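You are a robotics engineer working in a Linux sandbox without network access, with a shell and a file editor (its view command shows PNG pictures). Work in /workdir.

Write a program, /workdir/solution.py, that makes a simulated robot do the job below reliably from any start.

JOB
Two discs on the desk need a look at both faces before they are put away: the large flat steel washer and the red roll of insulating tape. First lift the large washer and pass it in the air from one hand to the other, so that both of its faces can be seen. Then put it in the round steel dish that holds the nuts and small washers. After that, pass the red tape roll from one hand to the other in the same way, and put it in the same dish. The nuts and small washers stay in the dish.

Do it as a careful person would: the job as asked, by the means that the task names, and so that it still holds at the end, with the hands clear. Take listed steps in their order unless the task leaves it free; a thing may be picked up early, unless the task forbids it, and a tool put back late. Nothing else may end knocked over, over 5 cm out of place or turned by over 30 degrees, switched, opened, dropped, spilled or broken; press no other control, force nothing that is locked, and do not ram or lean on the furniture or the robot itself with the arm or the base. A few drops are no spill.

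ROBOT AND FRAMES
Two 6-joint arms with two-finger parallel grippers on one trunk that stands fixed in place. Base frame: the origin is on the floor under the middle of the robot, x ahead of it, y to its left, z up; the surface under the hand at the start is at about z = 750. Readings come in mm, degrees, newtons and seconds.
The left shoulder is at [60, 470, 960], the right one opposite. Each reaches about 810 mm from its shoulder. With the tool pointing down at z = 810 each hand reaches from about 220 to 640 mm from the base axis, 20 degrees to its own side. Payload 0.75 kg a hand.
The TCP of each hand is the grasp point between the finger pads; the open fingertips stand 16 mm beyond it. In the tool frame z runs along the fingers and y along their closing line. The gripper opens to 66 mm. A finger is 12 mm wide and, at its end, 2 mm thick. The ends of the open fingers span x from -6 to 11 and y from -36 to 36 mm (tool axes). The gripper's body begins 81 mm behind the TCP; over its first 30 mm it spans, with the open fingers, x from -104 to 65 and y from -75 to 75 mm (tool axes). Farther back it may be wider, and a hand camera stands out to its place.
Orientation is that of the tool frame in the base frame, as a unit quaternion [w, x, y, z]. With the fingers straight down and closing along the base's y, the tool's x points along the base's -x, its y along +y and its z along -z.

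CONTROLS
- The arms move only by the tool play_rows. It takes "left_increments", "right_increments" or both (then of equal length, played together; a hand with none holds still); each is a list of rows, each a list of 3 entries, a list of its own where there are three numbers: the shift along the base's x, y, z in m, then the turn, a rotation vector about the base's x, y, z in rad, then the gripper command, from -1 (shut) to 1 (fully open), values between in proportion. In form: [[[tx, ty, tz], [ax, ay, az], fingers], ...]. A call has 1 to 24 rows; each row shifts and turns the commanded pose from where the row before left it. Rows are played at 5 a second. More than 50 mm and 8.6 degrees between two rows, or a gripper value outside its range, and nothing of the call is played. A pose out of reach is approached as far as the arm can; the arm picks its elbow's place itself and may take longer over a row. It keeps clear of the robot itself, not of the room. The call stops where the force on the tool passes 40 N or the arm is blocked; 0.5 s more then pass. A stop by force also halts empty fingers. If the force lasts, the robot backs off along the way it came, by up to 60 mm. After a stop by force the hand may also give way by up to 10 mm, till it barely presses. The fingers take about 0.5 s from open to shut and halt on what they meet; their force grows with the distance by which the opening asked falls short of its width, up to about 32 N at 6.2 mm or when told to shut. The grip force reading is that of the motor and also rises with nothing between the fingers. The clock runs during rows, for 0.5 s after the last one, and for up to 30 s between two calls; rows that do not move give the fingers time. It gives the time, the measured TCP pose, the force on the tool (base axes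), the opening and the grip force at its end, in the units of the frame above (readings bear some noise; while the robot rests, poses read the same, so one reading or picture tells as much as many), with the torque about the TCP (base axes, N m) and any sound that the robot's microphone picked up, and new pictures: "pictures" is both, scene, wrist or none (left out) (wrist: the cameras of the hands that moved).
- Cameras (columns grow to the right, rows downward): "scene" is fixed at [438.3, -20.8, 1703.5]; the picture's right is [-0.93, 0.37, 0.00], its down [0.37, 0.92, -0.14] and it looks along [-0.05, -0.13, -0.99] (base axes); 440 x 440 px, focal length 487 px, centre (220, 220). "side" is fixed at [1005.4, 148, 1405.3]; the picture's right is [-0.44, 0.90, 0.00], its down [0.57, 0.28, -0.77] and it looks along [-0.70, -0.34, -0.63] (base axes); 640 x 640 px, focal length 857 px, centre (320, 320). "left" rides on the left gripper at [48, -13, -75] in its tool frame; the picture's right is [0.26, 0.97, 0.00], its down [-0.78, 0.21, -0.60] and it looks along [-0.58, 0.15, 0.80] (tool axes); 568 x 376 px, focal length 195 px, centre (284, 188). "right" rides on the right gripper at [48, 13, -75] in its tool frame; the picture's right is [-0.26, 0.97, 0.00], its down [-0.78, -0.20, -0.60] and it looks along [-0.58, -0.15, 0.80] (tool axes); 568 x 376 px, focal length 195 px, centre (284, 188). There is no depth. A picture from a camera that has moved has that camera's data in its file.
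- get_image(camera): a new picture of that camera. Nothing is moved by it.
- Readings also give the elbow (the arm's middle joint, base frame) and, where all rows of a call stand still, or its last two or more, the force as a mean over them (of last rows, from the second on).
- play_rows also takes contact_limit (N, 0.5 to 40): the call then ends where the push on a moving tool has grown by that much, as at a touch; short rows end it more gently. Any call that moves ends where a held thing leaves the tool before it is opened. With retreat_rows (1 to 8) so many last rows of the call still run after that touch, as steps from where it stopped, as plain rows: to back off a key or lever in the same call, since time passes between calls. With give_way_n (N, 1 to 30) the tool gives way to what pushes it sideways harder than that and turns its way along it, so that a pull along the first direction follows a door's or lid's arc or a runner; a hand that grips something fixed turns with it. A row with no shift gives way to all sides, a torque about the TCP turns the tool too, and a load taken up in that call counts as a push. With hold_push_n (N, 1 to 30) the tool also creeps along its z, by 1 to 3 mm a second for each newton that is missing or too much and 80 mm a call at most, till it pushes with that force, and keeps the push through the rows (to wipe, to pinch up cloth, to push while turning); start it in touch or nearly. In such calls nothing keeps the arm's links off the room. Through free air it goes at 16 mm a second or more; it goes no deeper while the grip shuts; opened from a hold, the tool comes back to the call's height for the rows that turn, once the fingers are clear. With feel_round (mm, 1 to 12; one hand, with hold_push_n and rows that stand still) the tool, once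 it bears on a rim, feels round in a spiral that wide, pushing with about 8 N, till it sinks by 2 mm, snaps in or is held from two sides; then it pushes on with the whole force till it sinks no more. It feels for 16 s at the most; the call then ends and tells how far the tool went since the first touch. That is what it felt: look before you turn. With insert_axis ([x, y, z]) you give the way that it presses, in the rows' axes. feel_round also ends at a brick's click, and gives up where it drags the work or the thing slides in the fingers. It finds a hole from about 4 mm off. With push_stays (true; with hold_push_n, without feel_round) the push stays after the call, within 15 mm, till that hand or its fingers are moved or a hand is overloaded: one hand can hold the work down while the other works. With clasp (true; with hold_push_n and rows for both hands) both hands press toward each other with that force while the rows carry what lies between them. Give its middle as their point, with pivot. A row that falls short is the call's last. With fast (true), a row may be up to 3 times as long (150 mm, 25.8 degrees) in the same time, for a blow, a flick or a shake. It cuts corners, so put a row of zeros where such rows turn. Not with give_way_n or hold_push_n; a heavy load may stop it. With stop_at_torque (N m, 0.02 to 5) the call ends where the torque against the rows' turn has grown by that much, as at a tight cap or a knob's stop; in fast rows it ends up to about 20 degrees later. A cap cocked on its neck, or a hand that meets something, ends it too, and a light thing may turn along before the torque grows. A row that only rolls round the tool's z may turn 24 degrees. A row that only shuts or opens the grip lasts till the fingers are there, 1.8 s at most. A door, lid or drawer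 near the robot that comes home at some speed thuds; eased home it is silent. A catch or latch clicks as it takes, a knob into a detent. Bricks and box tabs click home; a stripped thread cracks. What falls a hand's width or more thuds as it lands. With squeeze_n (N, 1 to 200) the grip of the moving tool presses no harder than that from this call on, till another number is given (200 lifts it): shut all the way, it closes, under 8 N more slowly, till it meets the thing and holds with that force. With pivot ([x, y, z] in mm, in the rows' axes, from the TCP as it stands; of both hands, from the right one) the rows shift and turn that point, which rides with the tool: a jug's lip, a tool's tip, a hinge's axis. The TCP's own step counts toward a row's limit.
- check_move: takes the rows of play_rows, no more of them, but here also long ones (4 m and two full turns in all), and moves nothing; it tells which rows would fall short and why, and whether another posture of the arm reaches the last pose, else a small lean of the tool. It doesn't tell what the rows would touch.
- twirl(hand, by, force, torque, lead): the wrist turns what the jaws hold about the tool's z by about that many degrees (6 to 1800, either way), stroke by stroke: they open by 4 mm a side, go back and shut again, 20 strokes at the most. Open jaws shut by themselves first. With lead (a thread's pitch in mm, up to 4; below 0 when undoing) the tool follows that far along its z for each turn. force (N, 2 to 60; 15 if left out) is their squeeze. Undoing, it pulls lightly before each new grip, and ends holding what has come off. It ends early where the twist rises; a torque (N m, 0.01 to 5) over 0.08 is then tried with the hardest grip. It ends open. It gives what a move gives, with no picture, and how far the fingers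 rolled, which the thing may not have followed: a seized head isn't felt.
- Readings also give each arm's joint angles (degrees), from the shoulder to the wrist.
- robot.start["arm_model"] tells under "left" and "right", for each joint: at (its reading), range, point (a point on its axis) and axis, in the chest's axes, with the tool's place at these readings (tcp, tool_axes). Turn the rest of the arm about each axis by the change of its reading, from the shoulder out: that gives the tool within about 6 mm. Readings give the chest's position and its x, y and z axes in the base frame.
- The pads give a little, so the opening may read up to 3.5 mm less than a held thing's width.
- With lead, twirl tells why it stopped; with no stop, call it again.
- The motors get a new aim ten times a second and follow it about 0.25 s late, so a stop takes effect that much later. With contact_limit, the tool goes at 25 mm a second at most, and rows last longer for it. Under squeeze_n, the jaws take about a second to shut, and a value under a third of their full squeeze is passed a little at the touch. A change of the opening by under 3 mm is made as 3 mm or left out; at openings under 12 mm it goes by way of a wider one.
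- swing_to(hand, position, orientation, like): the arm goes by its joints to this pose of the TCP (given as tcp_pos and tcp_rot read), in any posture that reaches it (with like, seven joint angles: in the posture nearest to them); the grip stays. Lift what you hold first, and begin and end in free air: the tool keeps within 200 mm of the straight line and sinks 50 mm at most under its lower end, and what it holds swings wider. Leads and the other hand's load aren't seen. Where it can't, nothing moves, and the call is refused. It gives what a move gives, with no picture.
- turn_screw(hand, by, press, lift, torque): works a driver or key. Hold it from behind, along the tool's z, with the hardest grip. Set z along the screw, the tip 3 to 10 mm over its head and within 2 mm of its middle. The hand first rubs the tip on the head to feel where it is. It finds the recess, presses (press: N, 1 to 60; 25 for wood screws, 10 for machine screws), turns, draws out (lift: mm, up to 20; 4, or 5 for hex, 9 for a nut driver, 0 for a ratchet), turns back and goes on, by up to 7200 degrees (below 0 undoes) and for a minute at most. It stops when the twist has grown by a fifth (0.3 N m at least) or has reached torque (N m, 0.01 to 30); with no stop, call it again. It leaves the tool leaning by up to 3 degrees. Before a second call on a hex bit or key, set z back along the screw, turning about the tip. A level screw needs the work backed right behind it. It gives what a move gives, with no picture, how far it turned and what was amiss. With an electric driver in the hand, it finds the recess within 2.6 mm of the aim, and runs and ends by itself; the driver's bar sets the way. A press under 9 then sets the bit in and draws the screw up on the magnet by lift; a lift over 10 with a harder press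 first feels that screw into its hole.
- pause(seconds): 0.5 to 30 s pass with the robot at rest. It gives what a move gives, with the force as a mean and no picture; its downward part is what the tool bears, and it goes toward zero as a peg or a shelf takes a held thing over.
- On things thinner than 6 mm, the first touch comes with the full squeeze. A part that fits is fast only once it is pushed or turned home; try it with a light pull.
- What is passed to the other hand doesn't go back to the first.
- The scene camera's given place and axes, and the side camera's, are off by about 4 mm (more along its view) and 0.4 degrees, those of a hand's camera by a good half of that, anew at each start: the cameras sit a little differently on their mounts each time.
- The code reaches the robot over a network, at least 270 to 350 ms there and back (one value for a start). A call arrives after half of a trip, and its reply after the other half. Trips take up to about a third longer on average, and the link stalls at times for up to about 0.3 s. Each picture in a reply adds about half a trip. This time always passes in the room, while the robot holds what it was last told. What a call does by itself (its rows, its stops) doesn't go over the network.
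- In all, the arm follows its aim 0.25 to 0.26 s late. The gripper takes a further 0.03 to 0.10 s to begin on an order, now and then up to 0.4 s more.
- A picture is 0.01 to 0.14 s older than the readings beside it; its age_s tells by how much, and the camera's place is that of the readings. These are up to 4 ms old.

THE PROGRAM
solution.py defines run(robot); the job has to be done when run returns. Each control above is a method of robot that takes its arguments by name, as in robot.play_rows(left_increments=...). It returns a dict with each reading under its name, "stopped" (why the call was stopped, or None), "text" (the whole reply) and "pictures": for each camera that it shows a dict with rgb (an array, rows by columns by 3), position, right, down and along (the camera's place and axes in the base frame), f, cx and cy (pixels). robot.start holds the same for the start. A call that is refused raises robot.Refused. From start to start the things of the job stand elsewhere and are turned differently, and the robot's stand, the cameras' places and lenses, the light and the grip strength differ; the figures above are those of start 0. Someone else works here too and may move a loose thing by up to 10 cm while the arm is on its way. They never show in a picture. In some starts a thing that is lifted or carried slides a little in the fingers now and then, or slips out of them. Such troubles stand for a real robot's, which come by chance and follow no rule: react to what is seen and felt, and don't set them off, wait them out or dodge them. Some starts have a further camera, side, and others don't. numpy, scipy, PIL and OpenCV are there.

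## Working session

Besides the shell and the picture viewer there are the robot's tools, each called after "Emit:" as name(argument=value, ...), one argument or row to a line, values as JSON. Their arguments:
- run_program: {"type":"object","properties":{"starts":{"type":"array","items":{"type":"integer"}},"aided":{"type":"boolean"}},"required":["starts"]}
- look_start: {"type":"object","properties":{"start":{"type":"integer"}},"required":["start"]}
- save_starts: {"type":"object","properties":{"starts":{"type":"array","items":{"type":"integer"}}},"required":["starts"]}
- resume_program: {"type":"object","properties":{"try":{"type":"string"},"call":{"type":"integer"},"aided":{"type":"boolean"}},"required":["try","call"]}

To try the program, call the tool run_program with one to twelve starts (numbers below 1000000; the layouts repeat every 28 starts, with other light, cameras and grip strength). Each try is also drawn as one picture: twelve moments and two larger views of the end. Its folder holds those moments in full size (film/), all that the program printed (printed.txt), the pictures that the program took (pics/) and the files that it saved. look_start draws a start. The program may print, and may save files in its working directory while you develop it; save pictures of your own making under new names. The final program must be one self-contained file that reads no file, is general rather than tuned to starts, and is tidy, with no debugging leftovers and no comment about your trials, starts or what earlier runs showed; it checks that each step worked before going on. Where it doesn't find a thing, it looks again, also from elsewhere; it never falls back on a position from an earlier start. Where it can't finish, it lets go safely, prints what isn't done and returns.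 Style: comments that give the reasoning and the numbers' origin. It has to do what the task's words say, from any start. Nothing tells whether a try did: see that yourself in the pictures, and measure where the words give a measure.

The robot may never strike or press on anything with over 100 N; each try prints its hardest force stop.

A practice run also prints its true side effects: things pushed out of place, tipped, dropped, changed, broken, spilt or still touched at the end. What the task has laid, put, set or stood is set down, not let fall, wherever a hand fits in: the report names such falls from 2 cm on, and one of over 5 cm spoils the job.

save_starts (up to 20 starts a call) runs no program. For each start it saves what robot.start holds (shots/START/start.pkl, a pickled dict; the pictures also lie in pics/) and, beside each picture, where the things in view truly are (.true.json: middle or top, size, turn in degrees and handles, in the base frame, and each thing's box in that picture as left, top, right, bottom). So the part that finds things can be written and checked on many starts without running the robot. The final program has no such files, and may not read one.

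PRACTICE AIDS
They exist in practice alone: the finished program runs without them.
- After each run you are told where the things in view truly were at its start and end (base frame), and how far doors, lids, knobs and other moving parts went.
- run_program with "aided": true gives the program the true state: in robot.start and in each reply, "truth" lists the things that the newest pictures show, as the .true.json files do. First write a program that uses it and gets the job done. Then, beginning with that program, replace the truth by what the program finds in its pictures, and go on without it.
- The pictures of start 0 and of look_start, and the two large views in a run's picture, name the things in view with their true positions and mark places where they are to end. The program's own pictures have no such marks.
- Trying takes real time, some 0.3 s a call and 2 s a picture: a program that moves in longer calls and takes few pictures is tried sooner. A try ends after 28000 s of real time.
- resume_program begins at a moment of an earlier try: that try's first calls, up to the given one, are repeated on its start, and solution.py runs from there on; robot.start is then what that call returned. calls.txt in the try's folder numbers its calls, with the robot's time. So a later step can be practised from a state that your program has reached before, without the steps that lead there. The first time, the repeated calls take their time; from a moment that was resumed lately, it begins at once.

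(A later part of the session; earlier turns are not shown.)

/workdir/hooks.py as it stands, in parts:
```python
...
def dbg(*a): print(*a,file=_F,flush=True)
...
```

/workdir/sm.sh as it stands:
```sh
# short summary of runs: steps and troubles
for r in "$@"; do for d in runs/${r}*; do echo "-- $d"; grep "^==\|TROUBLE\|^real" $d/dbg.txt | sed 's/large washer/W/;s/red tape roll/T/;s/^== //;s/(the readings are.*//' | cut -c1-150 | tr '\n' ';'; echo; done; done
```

```bash
cd /workdir && sed 's/  */ /g' runs/025_start133/dbg.txt | cut -c1-210 | head -62
```

```text
== fetch large washer t0
 search e roll 440 [398. -88. 769.] 0.185
 search l dish 440 [626. -44. 792.] 0.162
 search washer 440 [420. 18. 754.] 0.16
 plan best_stance left yaw -96 side 1 cost 0 
 tr l t11 [395.3 17.3 911. ] err [ -7.3 10.7 -10.6] [0.9 0.9 0.1] F [-14 18 -1] w 35.0 q [ 53 46 50 0 86 -43] tilt 1
 loc 0 washer guess [ -8.3 35.5 145.7] [ 0.8 -1. ] fit [ -6. 52.6 147.3] [-0.2 -2.9] 1.0 144
 at [432. 16.4 750.6] [-2. -0.8]
 mo l t13 [407.5 17.6 806.7] err [-2.3 2. -3.5] [0.1 0.2 0.1] F [-5 5 5] w 35.0 q [ 53 53 55 -1 71 -44] tilt 2
 loc 1 washer guess [ 1.5 27.2 52.5] [-1.9 -0.2] fit [-3.4 27. 52.3] [-2.1 -1.8] 0.96 115
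 at [430.5 11.5 750.6] [-2.8 -0.8]
 mo l t15 [406. 12.2 777.7] err [ 1.9 -0.6 3.2] [-0.4 -0.5 -0.2] F [-1 3 4] w 35.0 q [ 53 55 55 -1 66 -43] tilt 4
 loc 2 washer guess [ 4.3 22.2 30.3] [-3.4 0.5] fit [ 4.4 22.5 28.3] [-3.5 1.2] 0.88 102
 at [431. 11.6 752.7] [-2.5 -0.9]
 mo l t17 [406.3 11.6 765.9] err [-0.6 -0.8 0.8] [-0.3 0.1 -0.1] F [-14 19 4] w 35.0 q [ 53 57 54 0 66 -43] tilt 3
 press l 6.0 moved [ 1.9 -1.6 -0.7] F [-13.4, 18.7, 11.6]
 loc 3 washer guess [ 5.9 22.9 13. ] [-3.4 0.1] fit [ 4.3 23.3 13.6] [-4.5 -0.1] 0.83 91
 at [431.2 9.8 752.2] [-2.7 -1.5]
 fingers l 0 -> 25.5 gf 0.0 moved [-0.2 -1.5 -0.2] F [-0.2, 1.5, 1.1]
!! TROUBLE stopped in row 1 (left hand): the force on the tool passed its limit at 40 N (the readings are from after the stop); the commanded pose is now the measured one | 
== back_off t21
 fingers l 35.0 -> 34.4 gf 0.0 moved [-0.4 0.8 0. ] F [8.7, -11.5, -0.2]
 mo l t25 [405.9 9.9 825.8] err [ 0.1 0.9 -4.7] [ 0.7 0.4 -0.1] F [ 2 -3 -8] w 34.7 q [ 53 53 51 0 73 -43] tilt 3
 mo l t27 [406. 10.8 911. ] err [-5.6 7.3 -0.1] [-0.2 -0.2 0. ] F [ 0 -1 -8] w 34.7 q [ 53 46 48 0 84 -43] tilt 3
== fetch large washer t31
 search e roll 440 [398. -88. 769.] 0.188
 search l dish 440 [626. -44. 792.] 0.163
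 search washer 440 [420. 14. 754.] 0.159
 tr l t38 [372.3 -14.3 895. ] err [-3.1 2.7 -8.6] [1.2 0.4 0.3] F [-13 22 -1] w 65.8 q [58 46 51 -1 78 6] tilt 5
 tr l t41 [458.6 53.9 895. ] err [ 3.3 -2.8 5.5] [-0.6 -0.2 -0.2] F [-3 3 -4] w 65.8 q [46 47 48 1 79 -6] tilt 7
== fallen 4 [420. 14. 754.] -> [435.2 13.9 751.5] [-3.1 -2. ] tilt 4 1.0 0s
 plan best_stance left yaw -112 side 1 cost 0 
 tr l t50 [395.9 19.8 911. ] err [-5. 7.7 -7.4] [0.5 1.3 0.2] F [-16 20 -4] w 34.7 q [ 53 46 48 1 87 -59] tilt 1
 loc 6 washer guess [ -1.8 35.7 148.8] [-0. -1.4] fit [ 3.8 51.6 151.7] [-1.2 -2.7] 1.0 144
 at [432.4 11.7 749.6] [-1.7 -0.6]
 mo l t52 [409.4 20.3 805.7] err [-3.7 3. -2.7] [-0. 0.3 0. ] F [ 1 -4 6] w 34.7 q [ 52 52 56 1 70 -60] tilt 2
 loc 7 washer guess [ 2. 29.3 53.2] [-3.2 -0.3] fit [-1.9 28.2 51.4] [-3.3 0.4] 0.96 115
 at [430.2 8.4 751.8] [-1.4 -0.8]
 mo l t54 [406.8 15.9 779. ] err [1.4 0.9 2.5] [-0.1 -0.2 -0.1] F [-13 18 5] w 34.7 q [ 52 55 54 2 68 -61] tilt 3
 loc 8 washer guess [ 2.4 23.4 29.7] [-4. 0.2] fit [ 0.5 24.2 30.1] [-4.5 -0.1] 0.9 102
 at [430. 6.1 751.5] [-1.6 -1. ]
 mo l t56 [406.4 13. 764.8] err [-0.4 -1.6 0.9] [ 0.1 -0. -0. ] F [-14 19 7] w 35.0 q [ 52 57 54 3 66 -61] tilt 4
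 press l 6.0 moved [ 0.8 -0.7 0.1] F [-15.4, 21.7, 11.5]
 loc 9 washer guess [ 5.6 23.2 13.9] [-5.1 0.2] fit [ 5.4 22.8 13. ] [-6.6 -0.2] 0.84 93
 at [429.5 6. 752.4] [-2.1 -1.6]
 fingers l 0 -> 27.4 gf 0.1 moved [-0.7 -1.3 -0.2] F [-3.3, 2.8, -1.3]
!! TROUBLE stopped in row 1 (left hand): the force on the tool passed its limit at 40 N (the readings are from after the stop); the commanded pose is now the measured one | 
== back_off t60
 fingers l 35.0 -> 35.3 gf 0.0 moved [-0.4 1.5 0. ] F [10.4, -12.2, 0.8]
 mo l t64 [405.9 12.8 825.6] err [ 1.2 -0.8 -6.2] [ 0.3 0.2 -0.2] F [ 1 -4 -8] w 35.3 q [ 52 53 51 2 74 -60] tilt 3
 mo l t66 [407.1 12. 911. ] err [-5.6 7.6 0.8] [ 0.2 -0. 0.2] F [ 0 0 -8] w 35.3 q [ 52 46 46 2 85 -60] tilt 3
== fetch large washer t71
 search e roll 440 [398. -88. 769.] 0.186
 search l dish 440 [626. -44. 792.] 0.164
 search washer 440 [418. 10. 754.] 0.158
 tr l t78 [370.1 -18. 895. ] err [-1.4 2.4 -8.4] [0.7 0.7 0.1] F [-12 20 -1] w 66.1 q [58 47 50 0 78 6] tilt 5
 tr l t80 [456.9 49.6 895. ] err [-0.3 -3.5 -2.1] [-0.4 0. -0.1] F [ 16 -19 0] w 66.1 q [47 47 48 1 78 -6] tilt 6
== fallen 10 [418. 10. 754.] -> [433.7 8. 752.2] [-2.4 -1.7] tilt 3 0.99 0s
 plan best_stance left yaw -112 side 1 cost 0 
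 tr l t90 [394. 16. 911.] err [ -4.4 12.8 -10.7] [0.6 1. 0.2] F [-14 21 -2] w 35.0 q [ 53 46 50 0 86 -59] tilt 1
 loc 12 washer guess [ -7.3 36.2 145.6] [ 0.2 -1.1] fit [ -2.5 52.5 147.8] [-0.6 -1.5] 1.0 144
 at [433. 6.9 751.2] [-0.7 -0.6]
```

View /workdir/runs/025_start133/film.png

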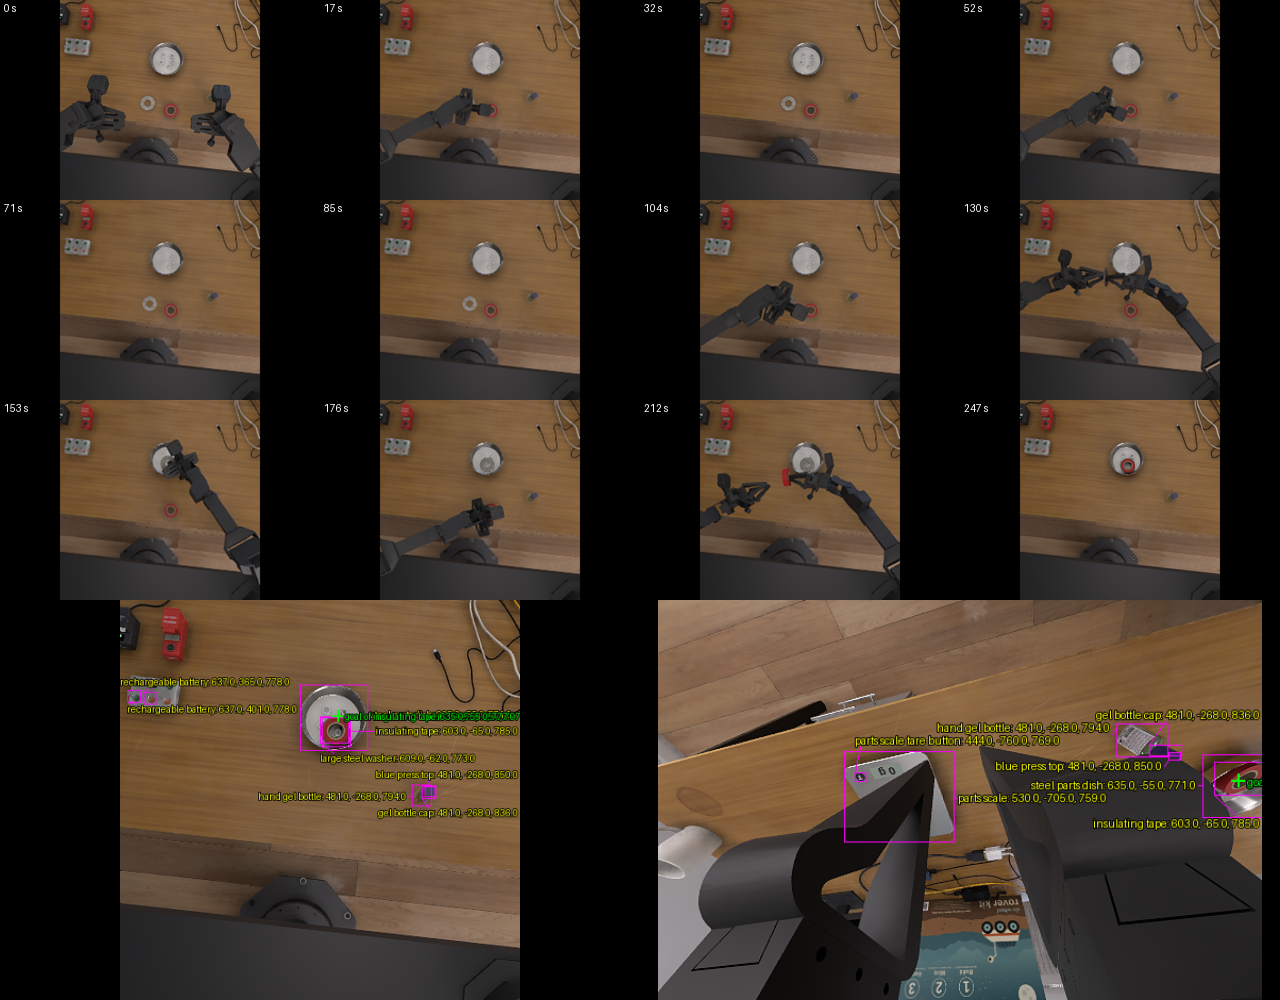

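```bash
cd /workdir && python3 - <<'E'
import glob,re,numpy as np
rows=[]
for f in sorted(glob.glob('runs/02[0-5]*/dbg.txt')+glob.glob('runs/01[6-9]*/dbg.txt')):
    L=open(f).read().split('\n')
    for i,l in enumerate(L):
        if l.startswith('  press') and ' 6.0 ' in l:
            F=np.array(eval(l.split('F ')[1]))
            nx=[m for m in L[i+1:i+5] if m.startswith('  fingers')]
            if nx:
                G=np.array(eval(nx[0].split('F ')[1]));w=float(nx[0].split('->')[1].split()[0])
                rows.append((np.linalg.norm(F),np.linalg.norm(G),w,f[5:17]))
rows.sort(reverse=True)
print(len(rows))
for r in rows[:16]: print('%.0f %.0f %.1f %s'%r)
print(np.round(sorted([r[1] for r in rows])[::-1][:12]))
E
grep -h "40 N" runs/0[12]*/dbg.txt -B1 | grep -v "^--" | grep -v TROUBLE | sed 's/  */ /g' | cut -c1-170 | tail -12
```

```text
60
33 20 18.7 024_start125
32 12 18.8 025_start137
30 13 18.5 023_start126
29 12 18.6 020_start119
29 5 27.4 025_start133
29 15 18.6 019_start5/d
28 10 18.5 019_start113
28 28 17.8 019_start3/d
27 13 18.5 025_start136
27 26 18.5 019_start0/d
27 20 18.5 019_start0/d
27 23 18.3 018_start122
27 17 18.5 023_start126
27 20 18.6 018_start119
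26 11 18.7 017_start116
26 23 18.6 018_start119
[28. 26. 26. 25. 25. 25. 25. 24. 23. 23. 20. 20.]
 mo l t23 [341.2 119.3 764.7] err [-29.4 45.4 0.4] [ 1.2 0.4 -0.2] F [ 10 -12 -1] w 35.6 q [ 53 30 108 -7 43 91] tilt 5
 fingers r 0 -> 18.6 gf 23.1 moved [-2.6 -0.4 0. ] F [-11.7, -15.6, 0.2]
 mo r t253 [ 451.7 -169.7 749.6] err [ 7.3 15.4 30.9] [ 3.3 -2.8 0.8] F [-4 -4 1] w 34.6 q [ 51 39 100 -65 38 138] tilt 40
 mo l t96 [339. 162.2 766.9] err [-3.4 61. -0.2] [0.5 0.9 0.8] F [ 8 -11 0] w 33.0 q [ 42 27 114 1 40 47] tilt 2
 fingers l 0 -> 25.5 gf 0.0 moved [-0.2 -1.5 -0.2] F [-0.2, 1.5, 1.1]
 fingers l 0 -> 27.4 gf 0.1 moved [-0.7 -1.3 -0.2] F [-3.3, 2.8, -1.3]
```

Emit:
run_program(
  starts=[138,139,140,142,143,144,145,146,147,148,149,150],
)

```text
start 138: the program ran to its end; ended at 151 s after 60 calls; force stops 0; side effects: none; picture: runs/026_start138/film.png
truly, at the start (base frame, mm): large steel washer middle [267.0, 82.0, 752.0], turned -136.0 degrees; steel parts dish middle [527.0, 26.0, 771.0], turned -125.0 degrees; insulating tape middle [359.0, -142.0, 759.0], turned 89.0 degrees; blue press top middle [331.0, -226.0, 850.0], turned to 0.0 degrees (shut 0.0, open 20.0); gel bottle cap middle [331.0, -226.0, 836.0], turned 154.0 degrees; hand gel bottle middle [331.0, -226.0, 794.0], turned 154.0 degrees; washer middle [520.0, 55.0, 765.0], turned -125.0 degrees; washer middle [500.0, 25.0, 765.0], turned -125.0 degrees; nut middle [558.0, 35.0, 768.0], turned -115.0 degrees; nut middle [527.0, -6.0, 768.0], turned -125.0 degrees; nut middle [552.0, 9.0, 768.0], turned -85.0 degrees; rechargeable battery middle [487.0, 379.0, 778.0], turned 95.0 degrees; rechargeable battery middle [523.0, 379.0, 778.0], turned -16.0 degrees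; rechargeable battery middle [487.0, 415.0, 778.0], turned 58.0 degrees; rechargeable battery middle [523.0, 415.0, 778.0], turned -53.0 degrees; battery rack middle [505.0, 415.0, 761.0], turned -90.0 degrees
truly, at the end (base frame, mm): large steel washer middle [505.0, 14.0, 771.0], turned 109.0 degrees; steel parts dish middle [527.0, 26.0, 771.0], turned -125.0 degrees; insulating tape middle [503.0, 33.0, 781.0], turned -139.0 degrees; parts scale middle [380.0, -655.0, 759.0], turned -90.0 degrees; parts scale tare button middle [294.0, -710.0, 769.0], slid to -0.0 (shut 0.0, open 2.0); rechargeable battery middle [487.0, 451.0, 778.0], turned 21.0 degrees; rechargeable battery middle [487.0, 415.0, 778.0], turned 58.0 degrees; rechargeable battery middle [487.0, 379.0, 778.0], turned 95.0 degrees; rechargeable battery middle [523.0, 415.0, 778.0], turned -53.0 degrees; battery rack middle [505.0, 415.0, 761.0], turned -90.0 degrees; blue press top middle [331.0, -226.0, 850.0], turned to 0.0 degrees (shut 0.0, open 20.0); rechargeable battery middle [523.0, 379.0, 778.0], turned -16.0 degrees; gel bottle cap middle [331.0, -226.0, 836.0], turned 154.0 degrees; monitor lead plug middle [602.0, -540.0, 758.0], turned 0.0 degrees; video adapter middle [602.0, -485.0, 759.0], turned 0.0 degrees; hand gel bottle middle [331.0, -226.0, 794.0], turned 154.0 degrees
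truly, parts that move: blue press top turns from 0 (shut) to 20 (open) degrees: 0 at the start, 0 to 0 on the way, 0 at the end; battery charger lid turns from 0 (shut) to 125 (open) degrees: -0 at the start, -0 to -0 on the way, -0 at the end; motor test rig lid turns from 0 (shut) to 125 (open) degrees: -0 at the start, -0 to -0 on the way, -0 at the end; parts scale tare button slides from 0 (shut) to 2 (open) mm: -0 at the start, -0 to -0 on the way, -0 at the end
The large washer was passed and lies in the dish.
The red tape roll was passed and lies in the dish.

start 139: the program ran to its end; ended at 203 s after 79 calls; force stops 0; side effects: none; picture: runs/026_start139/film.png
truly, at the start (base frame, mm): large steel washer middle [359.0, 193.0, 752.0], turned -59.0 degrees; steel parts dish middle [565.0, 70.0, 771.0], turned 6.0 degrees; insulating tape middle [379.0, -74.0, 759.0], turned -55.0 degrees; blue press top middle [380.0, -293.0, 850.0], turned to 0.0 degrees (shut 0.0, open 20.0); gel bottle cap middle [380.0, -293.0, 836.0], turned 154.0 degrees; hand gel bottle middle [380.0, -293.0, 794.0], turned 154.0 degrees; washer middle [547.0, 46.0, 765.0], turned 6.0 degrees; nut middle [538.0, 87.0, 768.0], turned 16.0 degrees; washer middle [583.0, 50.0, 765.0], turned 6.0 degrees; nut middle [562.0, 100.0, 768.0], turned 46.0 degrees; nut middle [589.0, 90.0, 768.0], turned 6.0 degrees; rechargeable battery middle [587.0, 379.0, 778.0], turned 95.0 degrees; rechargeable battery middle [587.0, 415.0, 778.0], turned 58.0 degrees; rechargeable battery middle [623.0, 379.0, 778.0], turned -16.0 degrees; battery rack middle [605.0, 415.0, 761.0], turned -90.0 degrees; rechargeable battery middle [623.0, 415.0, 778.0], turned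 -53.0 degrees
truly, at the end (base frame, mm): large steel washer middle [547.0, 67.0, 772.0], turned 166.0 degrees; steel parts dish middle [565.0, 70.0, 771.0], turned 6.0 degrees; insulating tape middle [541.0, 74.0, 785.0], turned 79.0 degrees; blue press top middle [380.0, -293.0, 850.0], turned to 0.0 degrees (shut 0.0, open 20.0); parts scale tare button middle [394.0, -710.0, 769.0], slid to -0.0 (shut 0.0, open 2.0); gel bottle cap middle [380.0, -293.0, 836.0], turned 154.0 degrees; parts scale middle [480.0, -655.0, 759.0], turned -90.0 degrees; hand gel bottle middle [380.0, -293.0, 794.0], turned 154.0 degrees; battery rack middle [605.0, 415.0, 761.0], turned -90.0 degrees
truly, parts that move: blue press top turns from 0 (shut) to 20 (open) degrees: 0 at the start, 0 to 0 on the way, 0 at the end; parts scale tare button slides from 0 (shut) to 2 (open) mm: -0 at the start, -0 to -0 on the way, -0 at the end; motor test rig lid turns from 0 (shut) to 125 (open) degrees: -0 at the start, -0 to -0 on the way, -0 at the end
With the large washer: the left hand's camera doesn't find the steel dish.
The large washer was passed and lies in the dish.
The red tape roll was passed and lies in the dish.

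start 140: the program ran to its end; ended at 207 s after 85 calls; force stops 0; side effects: none; picture: runs/026_start140/film.png
truly, at the start (base frame, mm): large steel washer middle [432.0, -24.0, 752.0], turned -147.0 degrees; steel parts dish middle [611.0, -138.0, 771.0], turned 155.0 degrees; insulating tape middle [436.0, -219.0, 759.0], turned 44.0 degrees; blue press top middle [431.0, -447.0, 850.0], turned to 0.0 degrees (shut 0.0, open 20.0); gel bottle cap middle [431.0, -447.0, 836.0], turned 154.0 degrees; hand gel bottle middle [431.0, -447.0, 794.0], turned 154.0 degrees; nut middle [598.0, -165.0, 768.0], turned -165.0 degrees; nut middle [580.0, -143.0, 768.0], turned 155.0 degrees; nut middle [625.0, -167.0, 768.0], turned 165.0 degrees; parts scale middle [480.0, -655.0, 759.0], turned -90.0 degrees; video adapter middle [702.0, -486.0, 759.0], turned 0.0 degrees; washer middle [606.0, -111.0, 765.0], turned 155.0 degrees; washer middle [638.0, -127.0, 765.0], turned 155.0 degrees; monitor lead plug middle [702.0, -541.0, 758.0], turned 0.0 degrees; parts scale tare button middle [394.0, -710.0, 769.0], slid to -0.0 (shut 0.0, open 2.0)
truly, at the end (base frame, mm): large steel washer middle [593.0, -139.0, 773.0], turned 114.0 degrees; steel parts dish middle [611.0, -138.0, 771.0], turned 155.0 degrees; insulating tape middle [592.0, -139.0, 785.0], turned -97.0 degrees; blue press top middle [431.0, -447.0, 850.0], turned to 0.0 degrees (shut 0.0, open 20.0); gel bottle cap middle [431.0, -447.0, 836.0], turned 154.0 degrees; hand gel bottle middle [431.0, -447.0, 794.0], turned 154.0 degrees; parts scale tare button middle [394.0, -710.0, 769.0], slid to -0.0 (shut 0.0, open 2.0); parts scale middle [480.0, -655.0, 759.0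], turned -90.0 degrees
truly, parts that move: blue press top turns from 0 (shut) to 20 (open) degrees: 0 at the start, 0 to 0 on the way, 0 at the end; parts scale tare button slides from 0 (shut) to 2 (open) mm: -0 at the start, -0 to -0 on the way, -0 at the end; motor test rig lid turns from 0 (shut) to 125 (open) degrees: -0 at the start, -0 to -0 on the way, -0 at the end
The large washer was passed and lies in the dish.
The red tape roll was passed and lies in the dish.

start 142: the program ran to its end; ended at 204 s after 78 calls; force stops 0; side effects: none; picture: runs/026_start142/film.png
truly, at the start (base frame, mm): large steel washer middle [281.0, 205.0, 752.0], turned -74.0 degrees; steel parts dish middle [520.0, 166.0, 771.0], turned -90.0 degrees; insulating tape middle [295.0, 16.0, 759.0], turned -78.0 degrees; blue press top middle [381.0, -126.0, 850.0], turned to 0.0 degrees (shut 0.0, open 20.0); gel bottle cap middle [381.0, -126.0, 836.0], turned 154.0 degrees; hand gel bottle middle [381.0, -126.0, 794.0], turned 154.0 degrees; washer middle [498.0, 150.0, 765.0], turned -90.0 degrees; nut middle [538.0, 140.0, 768.0], turned -90.0 degrees; washer middle [498.0, 186.0, 765.0], turned -90.0 degrees; nut middle [550.0, 166.0, 768.0], turned -50.0 degrees; nut middle [540.0, 191.0, 768.0], turned -80.0 degrees; rechargeable battery middle [537.0, 429.0, 778.0], turned 95.0 degrees; rechargeable battery middle [537.0, 465.0, 778.0], turned 58.0 degrees; rechargeable battery middle [573.0, 429.0, 778.0], turned -16.0 degrees; rechargeable battery middle [537.0, 501.0, 778.0], turned 21.0 degrees; rechargeable battery middle [573.0, 465.0, 778.0], turned -53.0 degrees
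truly, at the end (base frame, mm): large steel washer middle [511.0, 158.0, 772.0], turned 99.0 degrees; steel parts dish middle [520.0, 166.0, 771.0], turned -90.0 degrees; insulating tape middle [512.0, 157.0, 783.0], turned 114.0 degrees; parts scale tare button middle [344.0, -660.0, 769.0], slid to -0.0 (shut 0.0, open 2.0); parts scale middle [430.0, -605.0, 759.0], turned -90.0 degrees; rechargeable battery middle [537.0, 501.0, 778.0], turned 21.0 degrees; rechargeable battery middle [537.0, 465.0, 778.0], turned 58.0 degrees; rechargeable battery middle [537.0, 429.0, 778.0], turned 95.0 degrees; battery rack middle [555.0, 465.0, 761.0], turned -90.0 degrees; rechargeable battery middle [573.0, 429.0, 778.0], turned -16.0 degrees; motor test rig middle [504.0, -857.0, 779.0], turned -90.0 degrees; monitor lead plug middle [652.0, -491.0, 758.0], turned 0.0 degrees; video adapter middle [652.0, -436.0, 759.0], turned 0.0 degrees
truly, parts that move: blue press top turns from 0 (shut) to 20 (open) degrees: 0 at the start, 0 to 0 on the way, 0 at the end; test button slides from 0 (shut) to 2 (open) mm: -0 at the start, -0 to -0 on the way, -0 at the end; battery charger lid turns from 0 (shut) to 125 (open) degrees: -0 at the start, -0 to -0 on the way, -0 at the end; motor test rig lid turns from 0 (shut) to 125 (open) degrees: -0 at the start, -0 to -0 on the way, -0 at the end; battery tester lid turns from 0 (shut) to 125 (open) degrees: -0 at the start, -0 to -0 on the way, -0 at the end; parts scale tare button slides from 0 (shut) to 2 (open) mm: -0 at the start, -0 to -0 on the way, -0 at the end
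With the large washer: the left hand's camera doesn't find the large washer.
The large washer was passed and lies in the dish.
The red tape roll was passed and lies in the dish.

start 143: the program ran to its end; ended at 180 s after 73 calls; force stops 0; side effects: none; picture: runs/026_start143/film.png
truly, at the start (base frame, mm): large steel washer middle [342.0, 10.0, 752.0], turned -118.0 degrees; steel parts dish middle [574.0, -69.0, 771.0], turned -104.0 degrees; insulating tape middle [392.0, -185.0, 759.0], turned -77.0 degrees; blue press top middle [369.0, -293.0, 850.0], turned to 0.0 degrees (shut 0.0, open 20.0); gel bottle cap middle [369.0, -293.0, 836.0], turned 154.0 degrees; hand gel bottle middle [369.0, -293.0, 794.0], turned 154.0 degrees; washer middle [557.0, -45.0, 765.0], turned -104.0 degrees; washer middle [549.0, -79.0, 765.0], turned -104.0 degrees; nut middle [599.0, -50.0, 768.0], turned -94.0 degrees; nut middle [585.0, -99.0, 768.0], turned -104.0 degrees; nut middle [603.0, -76.0, 768.0], turned -64.0 degrees
truly, at the end (base frame, mm): large steel washer middle [550.0, -73.0, 769.0], turned 88.0 degrees; steel parts dish middle [574.0, -69.0, 771.0], turned -104.0 degrees; insulating tape middle [550.0, -71.0, 780.0], turned 7.0 degrees; blue press top middle [369.0, -293.0, 850.0], turned to 0.0 degrees (shut 0.0, open 20.0); gel bottle cap middle [369.0, -293.0, 836.0], turned 154.0 degrees; parts scale tare button middle [394.0, -710.0, 769.0], slid to -0.0 (shut 0.0, open 2.0); parts scale middle [480.0, -655.0, 759.0], turned -90.0 degrees; hand gel bottle middle [369.0, -293.0, 794.0], turned 154.0 degrees
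truly, parts that move: blue press top turns from 0 (shut) to 20 (open) degrees: 0 at the start, 0 to 0 on the way, 0 at the end; parts scale tare button slides from 0 (shut) to 2 (open) mm: -0 at the start, -0 to -0 on the way, -0 at the end; motor test rig lid turns from 0 (shut) to 125 (open) degrees: -0 at the start, -0 to -0 on the way, -0 at the end
The large washer was passed and lies in the dish.
The red tape roll was passed and lies in the dish.

start 144: the program ran to its end; ended at 205 s after 81 calls; force stops 0; side effects: none; picture: runs/026_start144/film.png
truly, at the start (base frame, mm): large steel washer middle [458.0, 43.0, 752.0], turned 166.0 degrees; steel parts dish middle [657.0, -91.0, 771.0], turned -51.0 degrees; insulating tape middle [474.0, -173.0, 759.0], turned 140.0 degrees; blue press top middle [431.0, -387.0, 850.0], turned to 0.0 degrees (shut 0.0, open 20.0); gel bottle cap middle [431.0, -387.0, 836.0], turned 154.0 degrees; hand gel bottle middle [431.0, -387.0, 794.0], turned 154.0 degrees; washer middle [627.0, -90.0, 765.0], turned -51.0 degrees; washer middle [650.0, -117.0, 765.0], turned -51.0 degrees; nut middle [657.0, -59.0, 768.0], turned -41.0 degrees; rechargeable battery middle [587.0, 379.0, 778.0], turned 95.0 degrees; nut middle [687.0, -100.0, 768.0], turned -51.0 degrees; nut middle [680.0, -72.0, 768.0], turned -11.0 degrees
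truly, at the end (base frame, mm): large steel washer middle [636.0, -95.0, 770.0], turned 130.0 degrees; steel parts dish middle [657.0, -91.0, 771.0], turned -51.0 degrees; insulating tape middle [630.0, -98.0, 781.0], turned 156.0 degrees; blue press top middle [431.0, -387.0, 850.0], turned to 0.0 degrees (shut 0.0, open 20.0); gel bottle cap middle [431.0, -387.0, 836.0], turned 154.0 degrees; hand gel bottle middle [431.0, -387.0, 794.0], turned 154.0 degrees; parts scale tare button middle [394.0, -710.0, 769.0], slid to -0.0 (shut 0.0, open 2.0); parts scale middle [480.0, -655.0, 759.0], turned -90.0 degrees; rechargeable battery middle [587.0, 379.0, 778.0], turned 95.0 degrees; battery rack middle [605.0, 415.0, 761.0], turned -90.0 degrees; rechargeable battery middle [623.0, 379.0, 778.0], turned -16.0 degrees
truly, parts that move: blue press top turns from 0 (shut) to 20 (open) degrees: 0 at the start, 0 to 0 on the way, 0 at the end; parts scale tare button slides from 0 (shut) to 2 (open) mm: -0 at the start, -0 to -0 on the way, -0 at the end; motor test rig lid turns from 0 (shut) to 125 (open) degrees: -0 at the start, -0 to -0 on the way, -0 at the end
With the red tape roll: the red tape roll is not where it was.
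The large washer was passed and lies in the dish.
The red tape roll was passed and lies in the dish.

start 145: the program ran to its end; ended at 188 s after 73 calls; force stops 0; side effects: none; picture: runs/026_start145/film.png
truly, at the start (base frame, mm): large steel washer middle [429.0, 79.0, 752.0], turned 178.0 degrees; steel parts dish middle [603.0, 17.0, 771.0], turned -86.0 degrees; insulating tape middle [346.0, -63.0, 759.0], turned 38.0 degrees; blue press top middle [431.0, -258.0, 850.0], turned to 0.0 degrees (shut 0.0, open 20.0); gel bottle cap middle [431.0, -258.0, 836.0], turned 154.0 degrees; hand gel bottle middle [431.0, -258.0, 794.0], turned 154.0 degrees; washer middle [582.0, -1.0, 765.0], turned -86.0 degrees; washer middle [580.0, 35.0, 765.0], turned -86.0 degrees; nut middle [623.0, -8.0, 768.0], turned -86.0 degrees; nut middle [621.0, 43.0, 768.0], turned -76.0 degrees; nut middle [633.0, 19.0, 768.0], turned -46.0 degrees; rechargeable battery middle [587.0, 379.0, 778.0], turned 95.0 degrees
truly, at the end (base frame, mm): large steel washer middle [580.0, 21.0, 769.0], turned -92.0 degrees; steel parts dish middle [603.0, 17.0, 771.0], turned -86.0 degrees; insulating tape middle [575.0, 25.0, 780.0], turned -9.0 degrees; parts scale tare button middle [394.0, -710.0, 769.0], slid to -0.0 (shut 0.0, open 2.0); parts scale middle [480.0, -655.0, 759.0], turned -90.0 degrees; blue press top middle [431.0, -258.0, 850.0], turned to 0.0 degrees (shut 0.0, open 20.0); gel bottle cap middle [431.0, -258.0, 836.0], turned 154.0 degrees; hand gel bottle middle [431.0, -258.0, 794.0], turned 154.0 degrees; rechargeable battery middle [587.0, 379.0, 778.0], turned 95.0 degrees; battery rack middle [605.0, 415.0, 761.0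], turned -90.0 degrees; rechargeable battery middle [623.0, 379.0, 778.0], turned -16.0 degrees
truly, parts that move: blue press top turns from 0 (shut) to 20 (open) degrees: 0 at the start, 0 to 0 on the way, 0 at the end; motor test rig lid turns from 0 (shut) to 125 (open) degrees: -0 at the start, -0 to -0 on the way, -0 at the end; parts scale tare button slides from 0 (shut) to 2 (open) mm: -0 at the start, -0 to -0 on the way, -0 at the end
The large washer was passed and lies in the dish.
The red tape roll was passed and lies in the dish.

start 146: the program ran to its end; ended at 151 s after 60 calls; force stops 0; side effects: none; picture: runs/026_start146/film.png
truly, at the start (base frame, mm): large steel washer middle [468.0, 169.0, 752.0], turned -48.0 degrees; steel parts dish middle [577.0, -64.0, 771.0], turned -129.0 degrees; insulating tape middle [330.0, -92.0, 759.0], turned 138.0 degrees; blue press top middle [400.0, -343.0, 850.0], turned to 0.0 degrees (shut 0.0, open 20.0); gel bottle cap middle [400.0, -343.0, 836.0], turned 154.0 degrees; hand gel bottle middle [400.0, -343.0, 794.0], turned 154.0 degrees; washer middle [550.0, -63.0, 765.0], turned -129.0 degrees; nut middle [575.0, -96.0, 768.0], turned -129.0 degrees; washer middle [572.0, -35.0, 765.0], turned -129.0 degrees; nut middle [600.0, -83.0, 768.0], turned -89.0 degrees; nut middle [608.0, -57.0, 768.0], turned -119.0 degrees; rechargeable battery middle [587.0, 329.0, 778.0], turned 95.0 degrees; rechargeable battery middle [587.0, 365.0, 778.0], turned 58.0 degrees
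truly, at the end (base frame, mm): large steel washer middle [554.0, -68.0, 771.0], turned 49.0 degrees; steel parts dish middle [577.0, -64.0, 771.0], turned -129.0 degrees; insulating tape middle [551.0, -69.0, 782.0], turned -172.0 degrees; blue press top middle [400.0, -343.0, 850.0], turned to 0.0 degrees (shut 0.0, open 20.0); gel bottle cap middle [400.0, -343.0, 836.0], turned 154.0 degrees; hand gel bottle middle [400.0, -343.0, 794.0], turned 154.0 degrees; parts scale tare button middle [394.0, -760.0, 769.0], slid to -0.0 (shut 0.0, open 2.0); parts scale middle [480.0, -705.0, 759.0], turned -90.0 degrees; rechargeable battery middle [587.0, 401.0, 778.0], turned 21.0 degrees; rechargeable battery middle [587.0, 365.0, 778.0], turned 58.0 degrees; rechargeable battery middle [623.0, 401.0, 778.0], turned -90.0 degrees; rechargeable battery middle [587.0, 329.0, 778.0], turned 95.0 degrees; battery rack middle [605.0, 365.0, 761.0], turned -90.0 degrees; rechargeable battery middle [623.0, 365.0, 778.0], turned -53.0 degrees; rechargeable battery middle [623.0, 329.0, 778.0], turned -16.0 degrees
truly, parts that move: blue press top turns from 0 (shut) to 20 (open) degrees: 0 at the start, 0 to 0 on the way, 0 at the end; parts scale tare button slides from 0 (shut) to 2 (open) mm: -0 at the start, -0 to -0 on the way, -0 at the end
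The large washer was passed and lies in the dish.
The red tape roll was passed and lies in the dish.

start 147: the program ran to its end; ended at 193 s after 75 calls; force stops 0; side effects: none; picture: runs/026_start147/film.png
truly, at the start (base frame, mm): large steel washer middle [422.0, 310.0, 752.0], turned -90.0 degrees; steel parts dish middle [554.0, 108.0, 771.0], turned -179.0 degrees; insulating tape middle [387.0, 75.0, 759.0], turned 165.0 degrees; blue press top middle [381.0, -161.0, 850.0], turned to 0.0 degrees (shut 0.0, open 20.0); gel bottle cap middle [381.0, -161.0, 836.0], turned 154.0 degrees; hand gel bottle middle [381.0, -161.0, 794.0], turned 154.0 degrees; nut middle [528.0, 89.0, 768.0], turned -179.0 degrees; nut middle [555.0, 78.0, 768.0], turned -139.0 degrees; washer middle [537.0, 130.0, 765.0], turned -179.0 degrees; nut middle [579.0, 89.0, 768.0], turned -169.0 degrees; washer middle [573.0, 130.0, 765.0], turned -179.0 degrees; rechargeable battery middle [537.0, 429.0, 778.0], turned 95.0 degrees; rechargeable battery middle [537.0, 465.0, 778.0], turned 58.0 degrees; rechargeable battery middle [573.0, 429.0, 778.0], turned -16.0 degrees; rechargeable battery middle [537.0, 501.0, 778.0], turned 21.0 degrees; rechargeable battery middle [573.0, 465.0, 778.0], turned -53.0 degrees
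truly, at the end (base frame, mm): large steel washer middle [537.0, 105.0, 773.0], turned 144.0 degrees; steel parts dish middle [554.0, 108.0, 771.0], turned -179.0 degrees; insulating tape middle [539.0, 105.0, 784.0], turned -124.0 degrees; parts scale tare button middle [344.0, -660.0, 769.0], slid to -0.0 (shut 0.0, open 2.0); parts scale middle [430.0, -605.0, 759.0], turned -90.0 degrees; rechargeable battery middle [537.0, 501.0, 778.0], turned 21.0 degrees; rechargeable battery middle [537.0, 465.0, 778.0], turned 58.0 degrees; rechargeable battery middle [537.0, 429.0, 778.0], turned 95.0 degrees; rechargeable battery middle [573.0, 501.0, 778.0], turned -90.0 degrees; rechargeable battery middle [573.0, 465.0, 778.0], turned -53.0 degrees; battery rack middle [555.0, 465.0, 761.0], turned -90.0 degrees; rechargeable battery middle [573.0, 429.0, 778.0], turned -16.0 degrees; test button middle [660.0, 435.0, 786.0], slid to -0.0 (shut 0.0, open 2.0); blue press top middle [381.0, -161.0, 850.0], turned to 0.0 degrees (shut 0.0, open 20.0); monitor lead plug middle [652.0, -490.0, 758.0], turned 0.0 degrees; gel bottle cap middle [381.0, -161.0, 836.0], turned 154.0 degrees
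truly, parts that move: blue press top turns from 0 (shut) to 20 (open) degrees: 0 at the start, 0 to 0 on the way, 0 at the end; test button slides from 0 (shut) to 2 (open) mm: -0 at the start, -0 to -0 on the way, -0 at the end; battery charger lid turns from 0 (shut) to 125 (open) degrees: -0 at the start, -0 to -0 on the way, -0 at the end; battery tester lid turns from 0 (shut) to 125 (open) degrees: -0 at the start, -0 to -0 on the way, -0 at the end; motor test rig lid turns from 0 (shut) to 125 (open) degrees: -0 at the start, -0 to -0 on the way, -0 at the end; parts scale tare button slides from 0 (shut) to 2 (open) mm: -0 at the start, -0 to -0 on the way, -0 at the end
The large washer was passed and lies in the dish.
The red tape roll was passed and lies in the dish.

start 148: the program ran to its end; ended at 213 s after 81 calls; force stops 0; side effects: none; picture: runs/026_start148/film.png
truly, at the start (base frame, mm): large steel washer middle [409.0, 93.0, 752.0], turned -94.0 degrees; steel parts dish middle [626.0, -42.0, 771.0], turned -58.0 degrees; insulating tape middle [398.0, -92.0, 759.0], turned -45.0 degrees; blue press top middle [481.0, -375.0, 850.0], turned to 0.0 degrees (shut 0.0, open 20.0); gel bottle cap middle [481.0, -375.0, 836.0], turned 154.0 degrees; hand gel bottle middle [481.0, -375.0, 794.0], turned 154.0 degrees; washer middle [597.0, -37.0, 765.0], turned -58.0 degrees; washer middle [616.0, -67.0, 765.0], turned -58.0 degrees; nut middle [655.0, -54.0, 768.0], turned -58.0 degrees; nut middle [629.0, -10.0, 768.0], turned -48.0 degrees; nut middle [651.0, -26.0, 768.0], turned -18.0 degrees
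truly, at the end (base frame, mm): large steel washer middle [602.0, -47.0, 769.0], turned 84.0 degrees; steel parts dish middle [626.0, -42.0, 771.0], turned -58.0 degrees; insulating tape middle [601.0, -48.0, 780.0], turned -11.0 degrees; blue press top middle [481.0, -375.0, 850.0], turned to 0.0 degrees (shut 0.0, open 20.0); gel bottle cap middle [481.0, -375.0, 836.0], turned 154.0 degrees; hand gel bottle middle [481.0, -375.0, 794.0], turned 154.0 degrees; parts scale tare button middle [444.0, -710.0, 769.0], slid to -0.0 (shut 0.0, open 2.0); parts scale middle [530.0, -655.0, 759.0], turned -90.0 degrees; rechargeable battery middle [637.0, 451.0, 778.0], turned 21.0 degrees; rechargeable battery middle [637.0, 415.0, 778.0], turned 58.0 degrees; circuit board middle [655.0, 595.0, 757.0], turned -90.0 degrees; rechargeable battery middle [637.0, 379.0, 778.0], turned 95.0 degrees; rechargeable battery middle [673.0, 451.0, 778.0], turned -90.0 degrees; battery rack middle [655.0, 415.0, 761.0], turned -90.0 degrees
truly, parts that move: blue press top turns from 0 (shut) to 20 (open) degrees: 0 at the start, 0 to 0 on the way, 0 at the end; parts scale tare button slides from 0 (shut) to 2 (open) mm: -0 at the start, -0 to -0 on the way, -0 at the end
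With the red tape roll: the red tape roll is not where it was.
The large washer was passed and lies in the dish.
The red tape roll was passed and lies in the dish.

start 149: the program ran to its end; ended at 182 s after 71 calls; force stops 0; side effects: none; picture: runs/026_start149/film.png
truly, at the start (base frame, mm): large steel washer middle [378.0, 43.0, 752.0], turned -70.0 degrees; steel parts dish middle [618.0, -35.0, 771.0], turned -168.0 degrees; insulating tape middle [412.0, -177.0, 759.0], turned 66.0 degrees; blue press top middle [481.0, -289.0, 850.0], turned to 0.0 degrees (shut 0.0, open 20.0); gel bottle cap middle [481.0, -289.0, 836.0], turned 154.0 degrees; hand gel bottle middle [481.0, -289.0, 794.0], turned 154.0 degrees; washer middle [598.0, -17.0, 765.0], turned -168.0 degrees; nut middle [596.0, -58.0, 768.0], turned -168.0 degrees; rechargeable battery middle [637.0, 329.0, 778.0], turned 95.0 degrees; washer middle [633.0, -9.0, 765.0], turned -168.0 degrees; nut middle [624.0, -64.0, 768.0], turned -128.0 degrees; rechargeable battery middle [637.0, 365.0, 778.0], turned 58.0 degrees; nut middle [647.0, -49.0, 768.0], turned -158.0 degrees; rechargeable battery middle [673.0, 329.0, 778.0], turned -16.0 degrees; battery rack middle [655.0, 365.0, 761.0], turned -90.0 degrees; rechargeable battery middle [637.0, 401.0, 778.0], turned 21.0 degrees
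truly, at the end (base frame, mm): large steel washer middle [594.0, -35.0, 772.0], turned 52.0 degrees; steel parts dish middle [618.0, -35.0, 771.0], turned -168.0 degrees; insulating tape middle [588.0, -39.0, 784.0], turned -102.0 degrees; blue press top middle [481.0, -289.0, 850.0], turned to 0.0 degrees (shut 0.0, open 20.0); gel bottle cap middle [481.0, -289.0, 836.0], turned 154.0 degrees; parts scale tare button middle [444.0, -760.0, 769.0], slid to -0.0 (shut 0.0, open 2.0); parts scale middle [530.0, -705.0, 759.0], turned -90.0 degrees; hand gel bottle middle [481.0, -289.0, 794.0], turned 154.0 degrees; rechargeable battery middle [637.0, 401.0, 778.0], turned 21.0 degrees; rechargeable battery middle [637.0, 365.0, 778.0], turned 58.0 degrees
truly, parts that move: blue press top turns from 0 (shut) to 20 (open) degrees: 0 at the start, 0 to 0 on the way, 0 at the end; parts scale tare button slides from 0 (shut) to 2 (open) mm: -0 at the start, -0 to -0 on the way, -0 at the end
The large washer was passed and lies in the dish.
The red tape roll was passed and lies in the dish.

start 150: the program ran to its end; ended at 238 s after 88 calls; force stops 0; side effects: none; picture: runs/026_start150/film.png
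truly, at the start (base frame, mm): large steel washer middle [523.0, 242.0, 752.0], turned 152.0 degrees; steel parts dish middle [597.0, 36.0, 771.0], turned 27.0 degrees; insulating tape middle [442.0, -21.0, 759.0], turned 115.0 degrees; blue press top middle [431.0, -203.0, 850.0], turned to 0.0 degrees (shut 0.0, open 20.0); gel bottle cap middle [431.0, -203.0, 836.0], turned 154.0 degrees; hand gel bottle middle [431.0, -203.0, 794.0], turned 154.0 degrees; rechargeable battery middle [587.0, 379.0, 778.0], turned 95.0 degrees; rechargeable battery middle [587.0, 415.0, 778.0], turned 58.0 degrees; rechargeable battery middle [623.0, 379.0, 778.0], turned -16.0 degrees; rechargeable battery middle [587.0, 451.0, 778.0], turned 21.0 degrees; rechargeable battery middle [623.0, 415.0, 778.0], turned -53.0 degrees; battery rack middle [605.0, 415.0, 761.0], turned -90.0 degrees; rechargeable battery middle [623.0, 451.0, 778.0], turned -90.0 degrees; nut middle [566.0, 42.0, 768.0], turned 37.0 degrees; washer middle [589.0, 7.0, 765.0], turned 27.0 degrees; nut middle [583.0, 63.0, 768.0], turned 67.0 degrees
truly, at the end (base frame, mm): large steel washer middle [575.0, 41.0, 774.0], turned -117.0 degrees; steel parts dish middle [597.0, 36.0, 771.0], turned 27.0 degrees; insulating tape middle [574.0, 46.0, 786.0], turned -26.0 degrees; parts scale tare button middle [394.0, -710.0, 769.0], slid to -0.0 (shut 0.0, open 2.0); parts scale middle [480.0, -655.0, 759.0], turned -90.0 degrees; rechargeable battery middle [587.0, 451.0, 778.0], turned 21.0 degrees; rechargeable battery middle [587.0, 415.0, 778.0], turned 58.0 degrees; blue press top middle [431.0, -203.0, 850.0], turned to 0.0 degrees (shut 0.0, open 20.0); rechargeable battery middle [587.0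, 379.0, 778.0], turned 95.0 degrees; gel bottle cap middle [431.0, -203.0, 836.0], turned 154.0 degrees; rechargeable battery middle [623.0, 451.0, 778.0], turned -90.0 degrees; battery rack middle [605.0, 415.0, 761.0], turned -90.0 degrees; rechargeable battery middle [623.0, 415.0, 778.0], turned -53.0 degrees; rechargeable battery middle [623.0, 379.0, 778.0], turned -16.0 degrees; hand gel bottle middle [431.0, -203.0, 794.0], turned 154.0 degrees; motor test rig lid middle [561.0, -850.0, 807.0], turned to -0.0 degrees (shut 0.0, open 125.0)
truly, parts that move: blue press top turns from 0 (shut) to 20 (open) degrees: 0 at the start, 0 to 0 on the way, 0 at the end; motor test rig lid turns from 0 (shut) to 125 (open) degrees: -0 at the start, -0 to -0 on the way, -0 at the end; test button slides from 0 (shut) to 2 (open) mm: -0 at the start, -0 to -0 on the way, -0 at the end; parts scale tare button slides from 0 (shut) to 2 (open) mm: -0 at the start, -0 to -0 on the way, -0 at the end
With the red tape roll: the right hand's camera doesn't find the red tape roll.
The large washer was passed and lies in the dish.
The red tape roll was passed and lies in the dish.
```

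```bash
cd /workdir && for s in 139 142 150; do echo "-- $s"; grep -B9 -A7 TROUBLE runs/026_start$s/dbg.txt | sed 's/  */ /g' | cut -c1-170; done
```

```text
-- 139
 loc 16 washer guess [ 2.7 -24.1 6.3] [-7.5 -0.3] fit [ 3.2 -22.7 5.3] [-5.1 -0.2] 0.86 77
 tr l t91 [441.7 -21.8 939.8] err [ 0.7 1.7 -1.6] [ 0.4 0.7 -1. ] F [-18 19 0] w 18.8 q [47 40 57 20 59 40] tilt 30
 tr l t94 [446.4 39.4 911. ] err [-4.8 6.5 5. ] [-0.6 1.4 -0.2] F [-19 20 0] w 18.8 q [48 45 47 1 83 8] tilt 5
 mo l t96 [446.4 39.4 822.7] err [-2.3 2.3 -0.7] [ 0.1 0.1 -0.6] F [ 5 -5 5] w 18.8 q [48 51 55 -1 69 9] tilt 5
 mo l t99 [530.7 100.6 822.9] err [-0.7 -2.1 -2.2] [-0.4 0.2 0.4] F [-22 16 1] w 18.8 q [38 52 52 1 65 -1] tilt 10
 loc 17 washer guess [ 3.2 -22.7 5.3] [-5.1 -0.2] fit [ 2.8 -23.5 6.5] [-6.7 -0.8] 0.93 81
 loc 18 l dish guess [-30.6 -9.6 34.8] [-10.2 -0.7] fit None
 search l dish 376 [-9.1 50.4 30.2] -0.002
 loc 19 l dish guess [-9.1 50.4 30.2] [-10.2 -0.7] fit None
!! TROUBLE the left hand's camera doesn't find the steel dish | 
== back_off t99
 mo l t101 [530. 98.5 911. ] err [-4.8 5.3 -6.7] [ 0.5 0.4 -0.2] F [-4 3 -4] w 18.8 q [38 47 47 1 77 -1] tilt 10
== stow large washer t101
 loc 20 washer guess [ 3.2 -22.7 5.3] [-5.1 -0.2] fit [ 3.8 -23.1 5.3] [-8.3 -0.6] 0.76 68
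 search l dish 440 [554. 68. 792.] 0.183
 tr l t111 [526.5 206.3 911. ] err [ 0. 2.2 -11.3] [-0.2 0.6 0.7] F [-19 10 -2] w 18.8 q [ 28 34 70 3 68 -11] tilt 8
 mo l t113 [526.5 206.3 823.2] err [-3.6 2.7 1.4] [ 0.2 0. -0.2] F [ 4 -3 5] w 18.8 q [ 29 39 77 2 56 -12] tilt 8
-- 142
 loc 4 washer guess [ 5.1 26.1 12.7] [-0.6 0.3] fit [ 2.8 31.6 12.8] [-0.5 1.3] 0.98 83
 at [325.5 143.5 751.9] [-2.4 -2.2]
 mo l t25 [388.3 51. 764.2] err [ 0.4 -0.5 -0.8] [-0.1 -0.3 0.5] F [-13 20 7] w 34.6 q [53 51 67 -4 63 88] tilt 4
 loc 5 washer guess [ 2.6 31.7 12.7] [-0.7 0.6] fit [ 2.3 32. 13.2] [0.7 0.5] 0.93 78
 at [369.1 76.1 750.5] [-2.9 -2.7]
 mo l t28 [407.7 21.1 763.4] err [-18.9 8.3 11.8] [ 0.5 0.5 -2.2] F [-10 20 12] w 34.8 q [ 72 70 50 -61 88 120] tilt 64
 loc 6 washer guess [13.5 31.8 3.7] [-49.5 1.1] fit None
 search washer 376 [ 41.4 21.8 -44.9] 0.01
 loc 7 washer guess [ 41.4 21.8 -44.9] [-49.5 1.1] fit None
!! TROUBLE the left hand's camera doesn't find the large washer | 
== back_off t28
 fingers l 35.0 -> 34.8 gf 0.0 moved [0.2 0. 0. ] F [-8.3, 17.2, 8.5]
 mo l t34 [343.3 0.8 801.6] err [ 1.6 16.6 -9.5] [0.9 0.5 0.6] F [ 0 2 -8] w 35.1 q [ 76 68 50 -58 94 120] tilt 64
 mo l t35 [344.9 17.4 911. ] err [ 1.3 -5. 6.9] [-0.3 -0.5 -0. ] F [ 4 -21 -5] w 35.1 q [ 76 56 49 -60 100 109] tilt 64
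== fetch large washer t40
 search e roll 440 [284. 18. 769.] 0.187
 search l dish 440 [514. 164. 792.] 0.165
-- 150
 loc 25 e roll guess [ 6.6 -50.2 19.6] [-49.8 0.1] fit [ 7.4 -50.4 19. ] [-49.7 0.7] 0.81 95
 at [441.4 -22.1 769.4] [-0. -0.1]
 mo r t133 [423.2 -37.9 796.4] err [ 1.5 -1.7 -0.8] [-0.9 0.5 1.4] F [-19 -23 1] w 35.2 q [ 50 55 52 0 74 -91] tilt 1
 loc 26 e roll guess [ 1.8 -24.6 25.7] [0.2 1.1] fit [ 5.4 -27.5 28.7] [-1.3 -0.5] 1.0 114
 at [446. -21.6 766.7] [-0.1 0.9]
 mo r t136 [430.4 -39.8 770.7] err [-22.8 -11.4 14.2] [ 1.3 -0.1 -1.8] F [-15 -10 13] w 35.2 q [ 32 66 52 57 88 -122] tilt 60
 loc 27 e roll guess [ 20.8 -47.4 1.9] [-50. -1.1] fit None
 search e roll 376 [ 44.1 -41.4 -40. ] 0.025
 loc 28 e roll guess [ 44.1 -41.4 -40. ] [-50. -1.1] fit None
!! TROUBLE the right hand's camera doesn't find the red tape roll | 
== back_off t136
 fingers r 35.0 -> 35.2 gf 0.2 moved [0.2 0.1 0. ] F [-12.0, -7.8, 13.5]
 mo r t141 [446.1 -86.3 814.8] err [-12. -7.1 -17.5] [-2. 1.4 0. ] F [-4 -2 -8] w 35.2 q [ 28 66 50 54 94 -120] tilt 60
 mo r t142 [434.1 -93.4 911. ] err [6.2 2.5 1.6] [ 0.2 -0.3 0.1] F [ 0 1 -8] w 35.2 q [ 28 56 46 55 101 -110] tilt 60
== fetch red tape roll t149
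 search l dish 440 [600. 32. 792.] 0.213
 search e roll 440 [440. -20. 769.] 0.204
```

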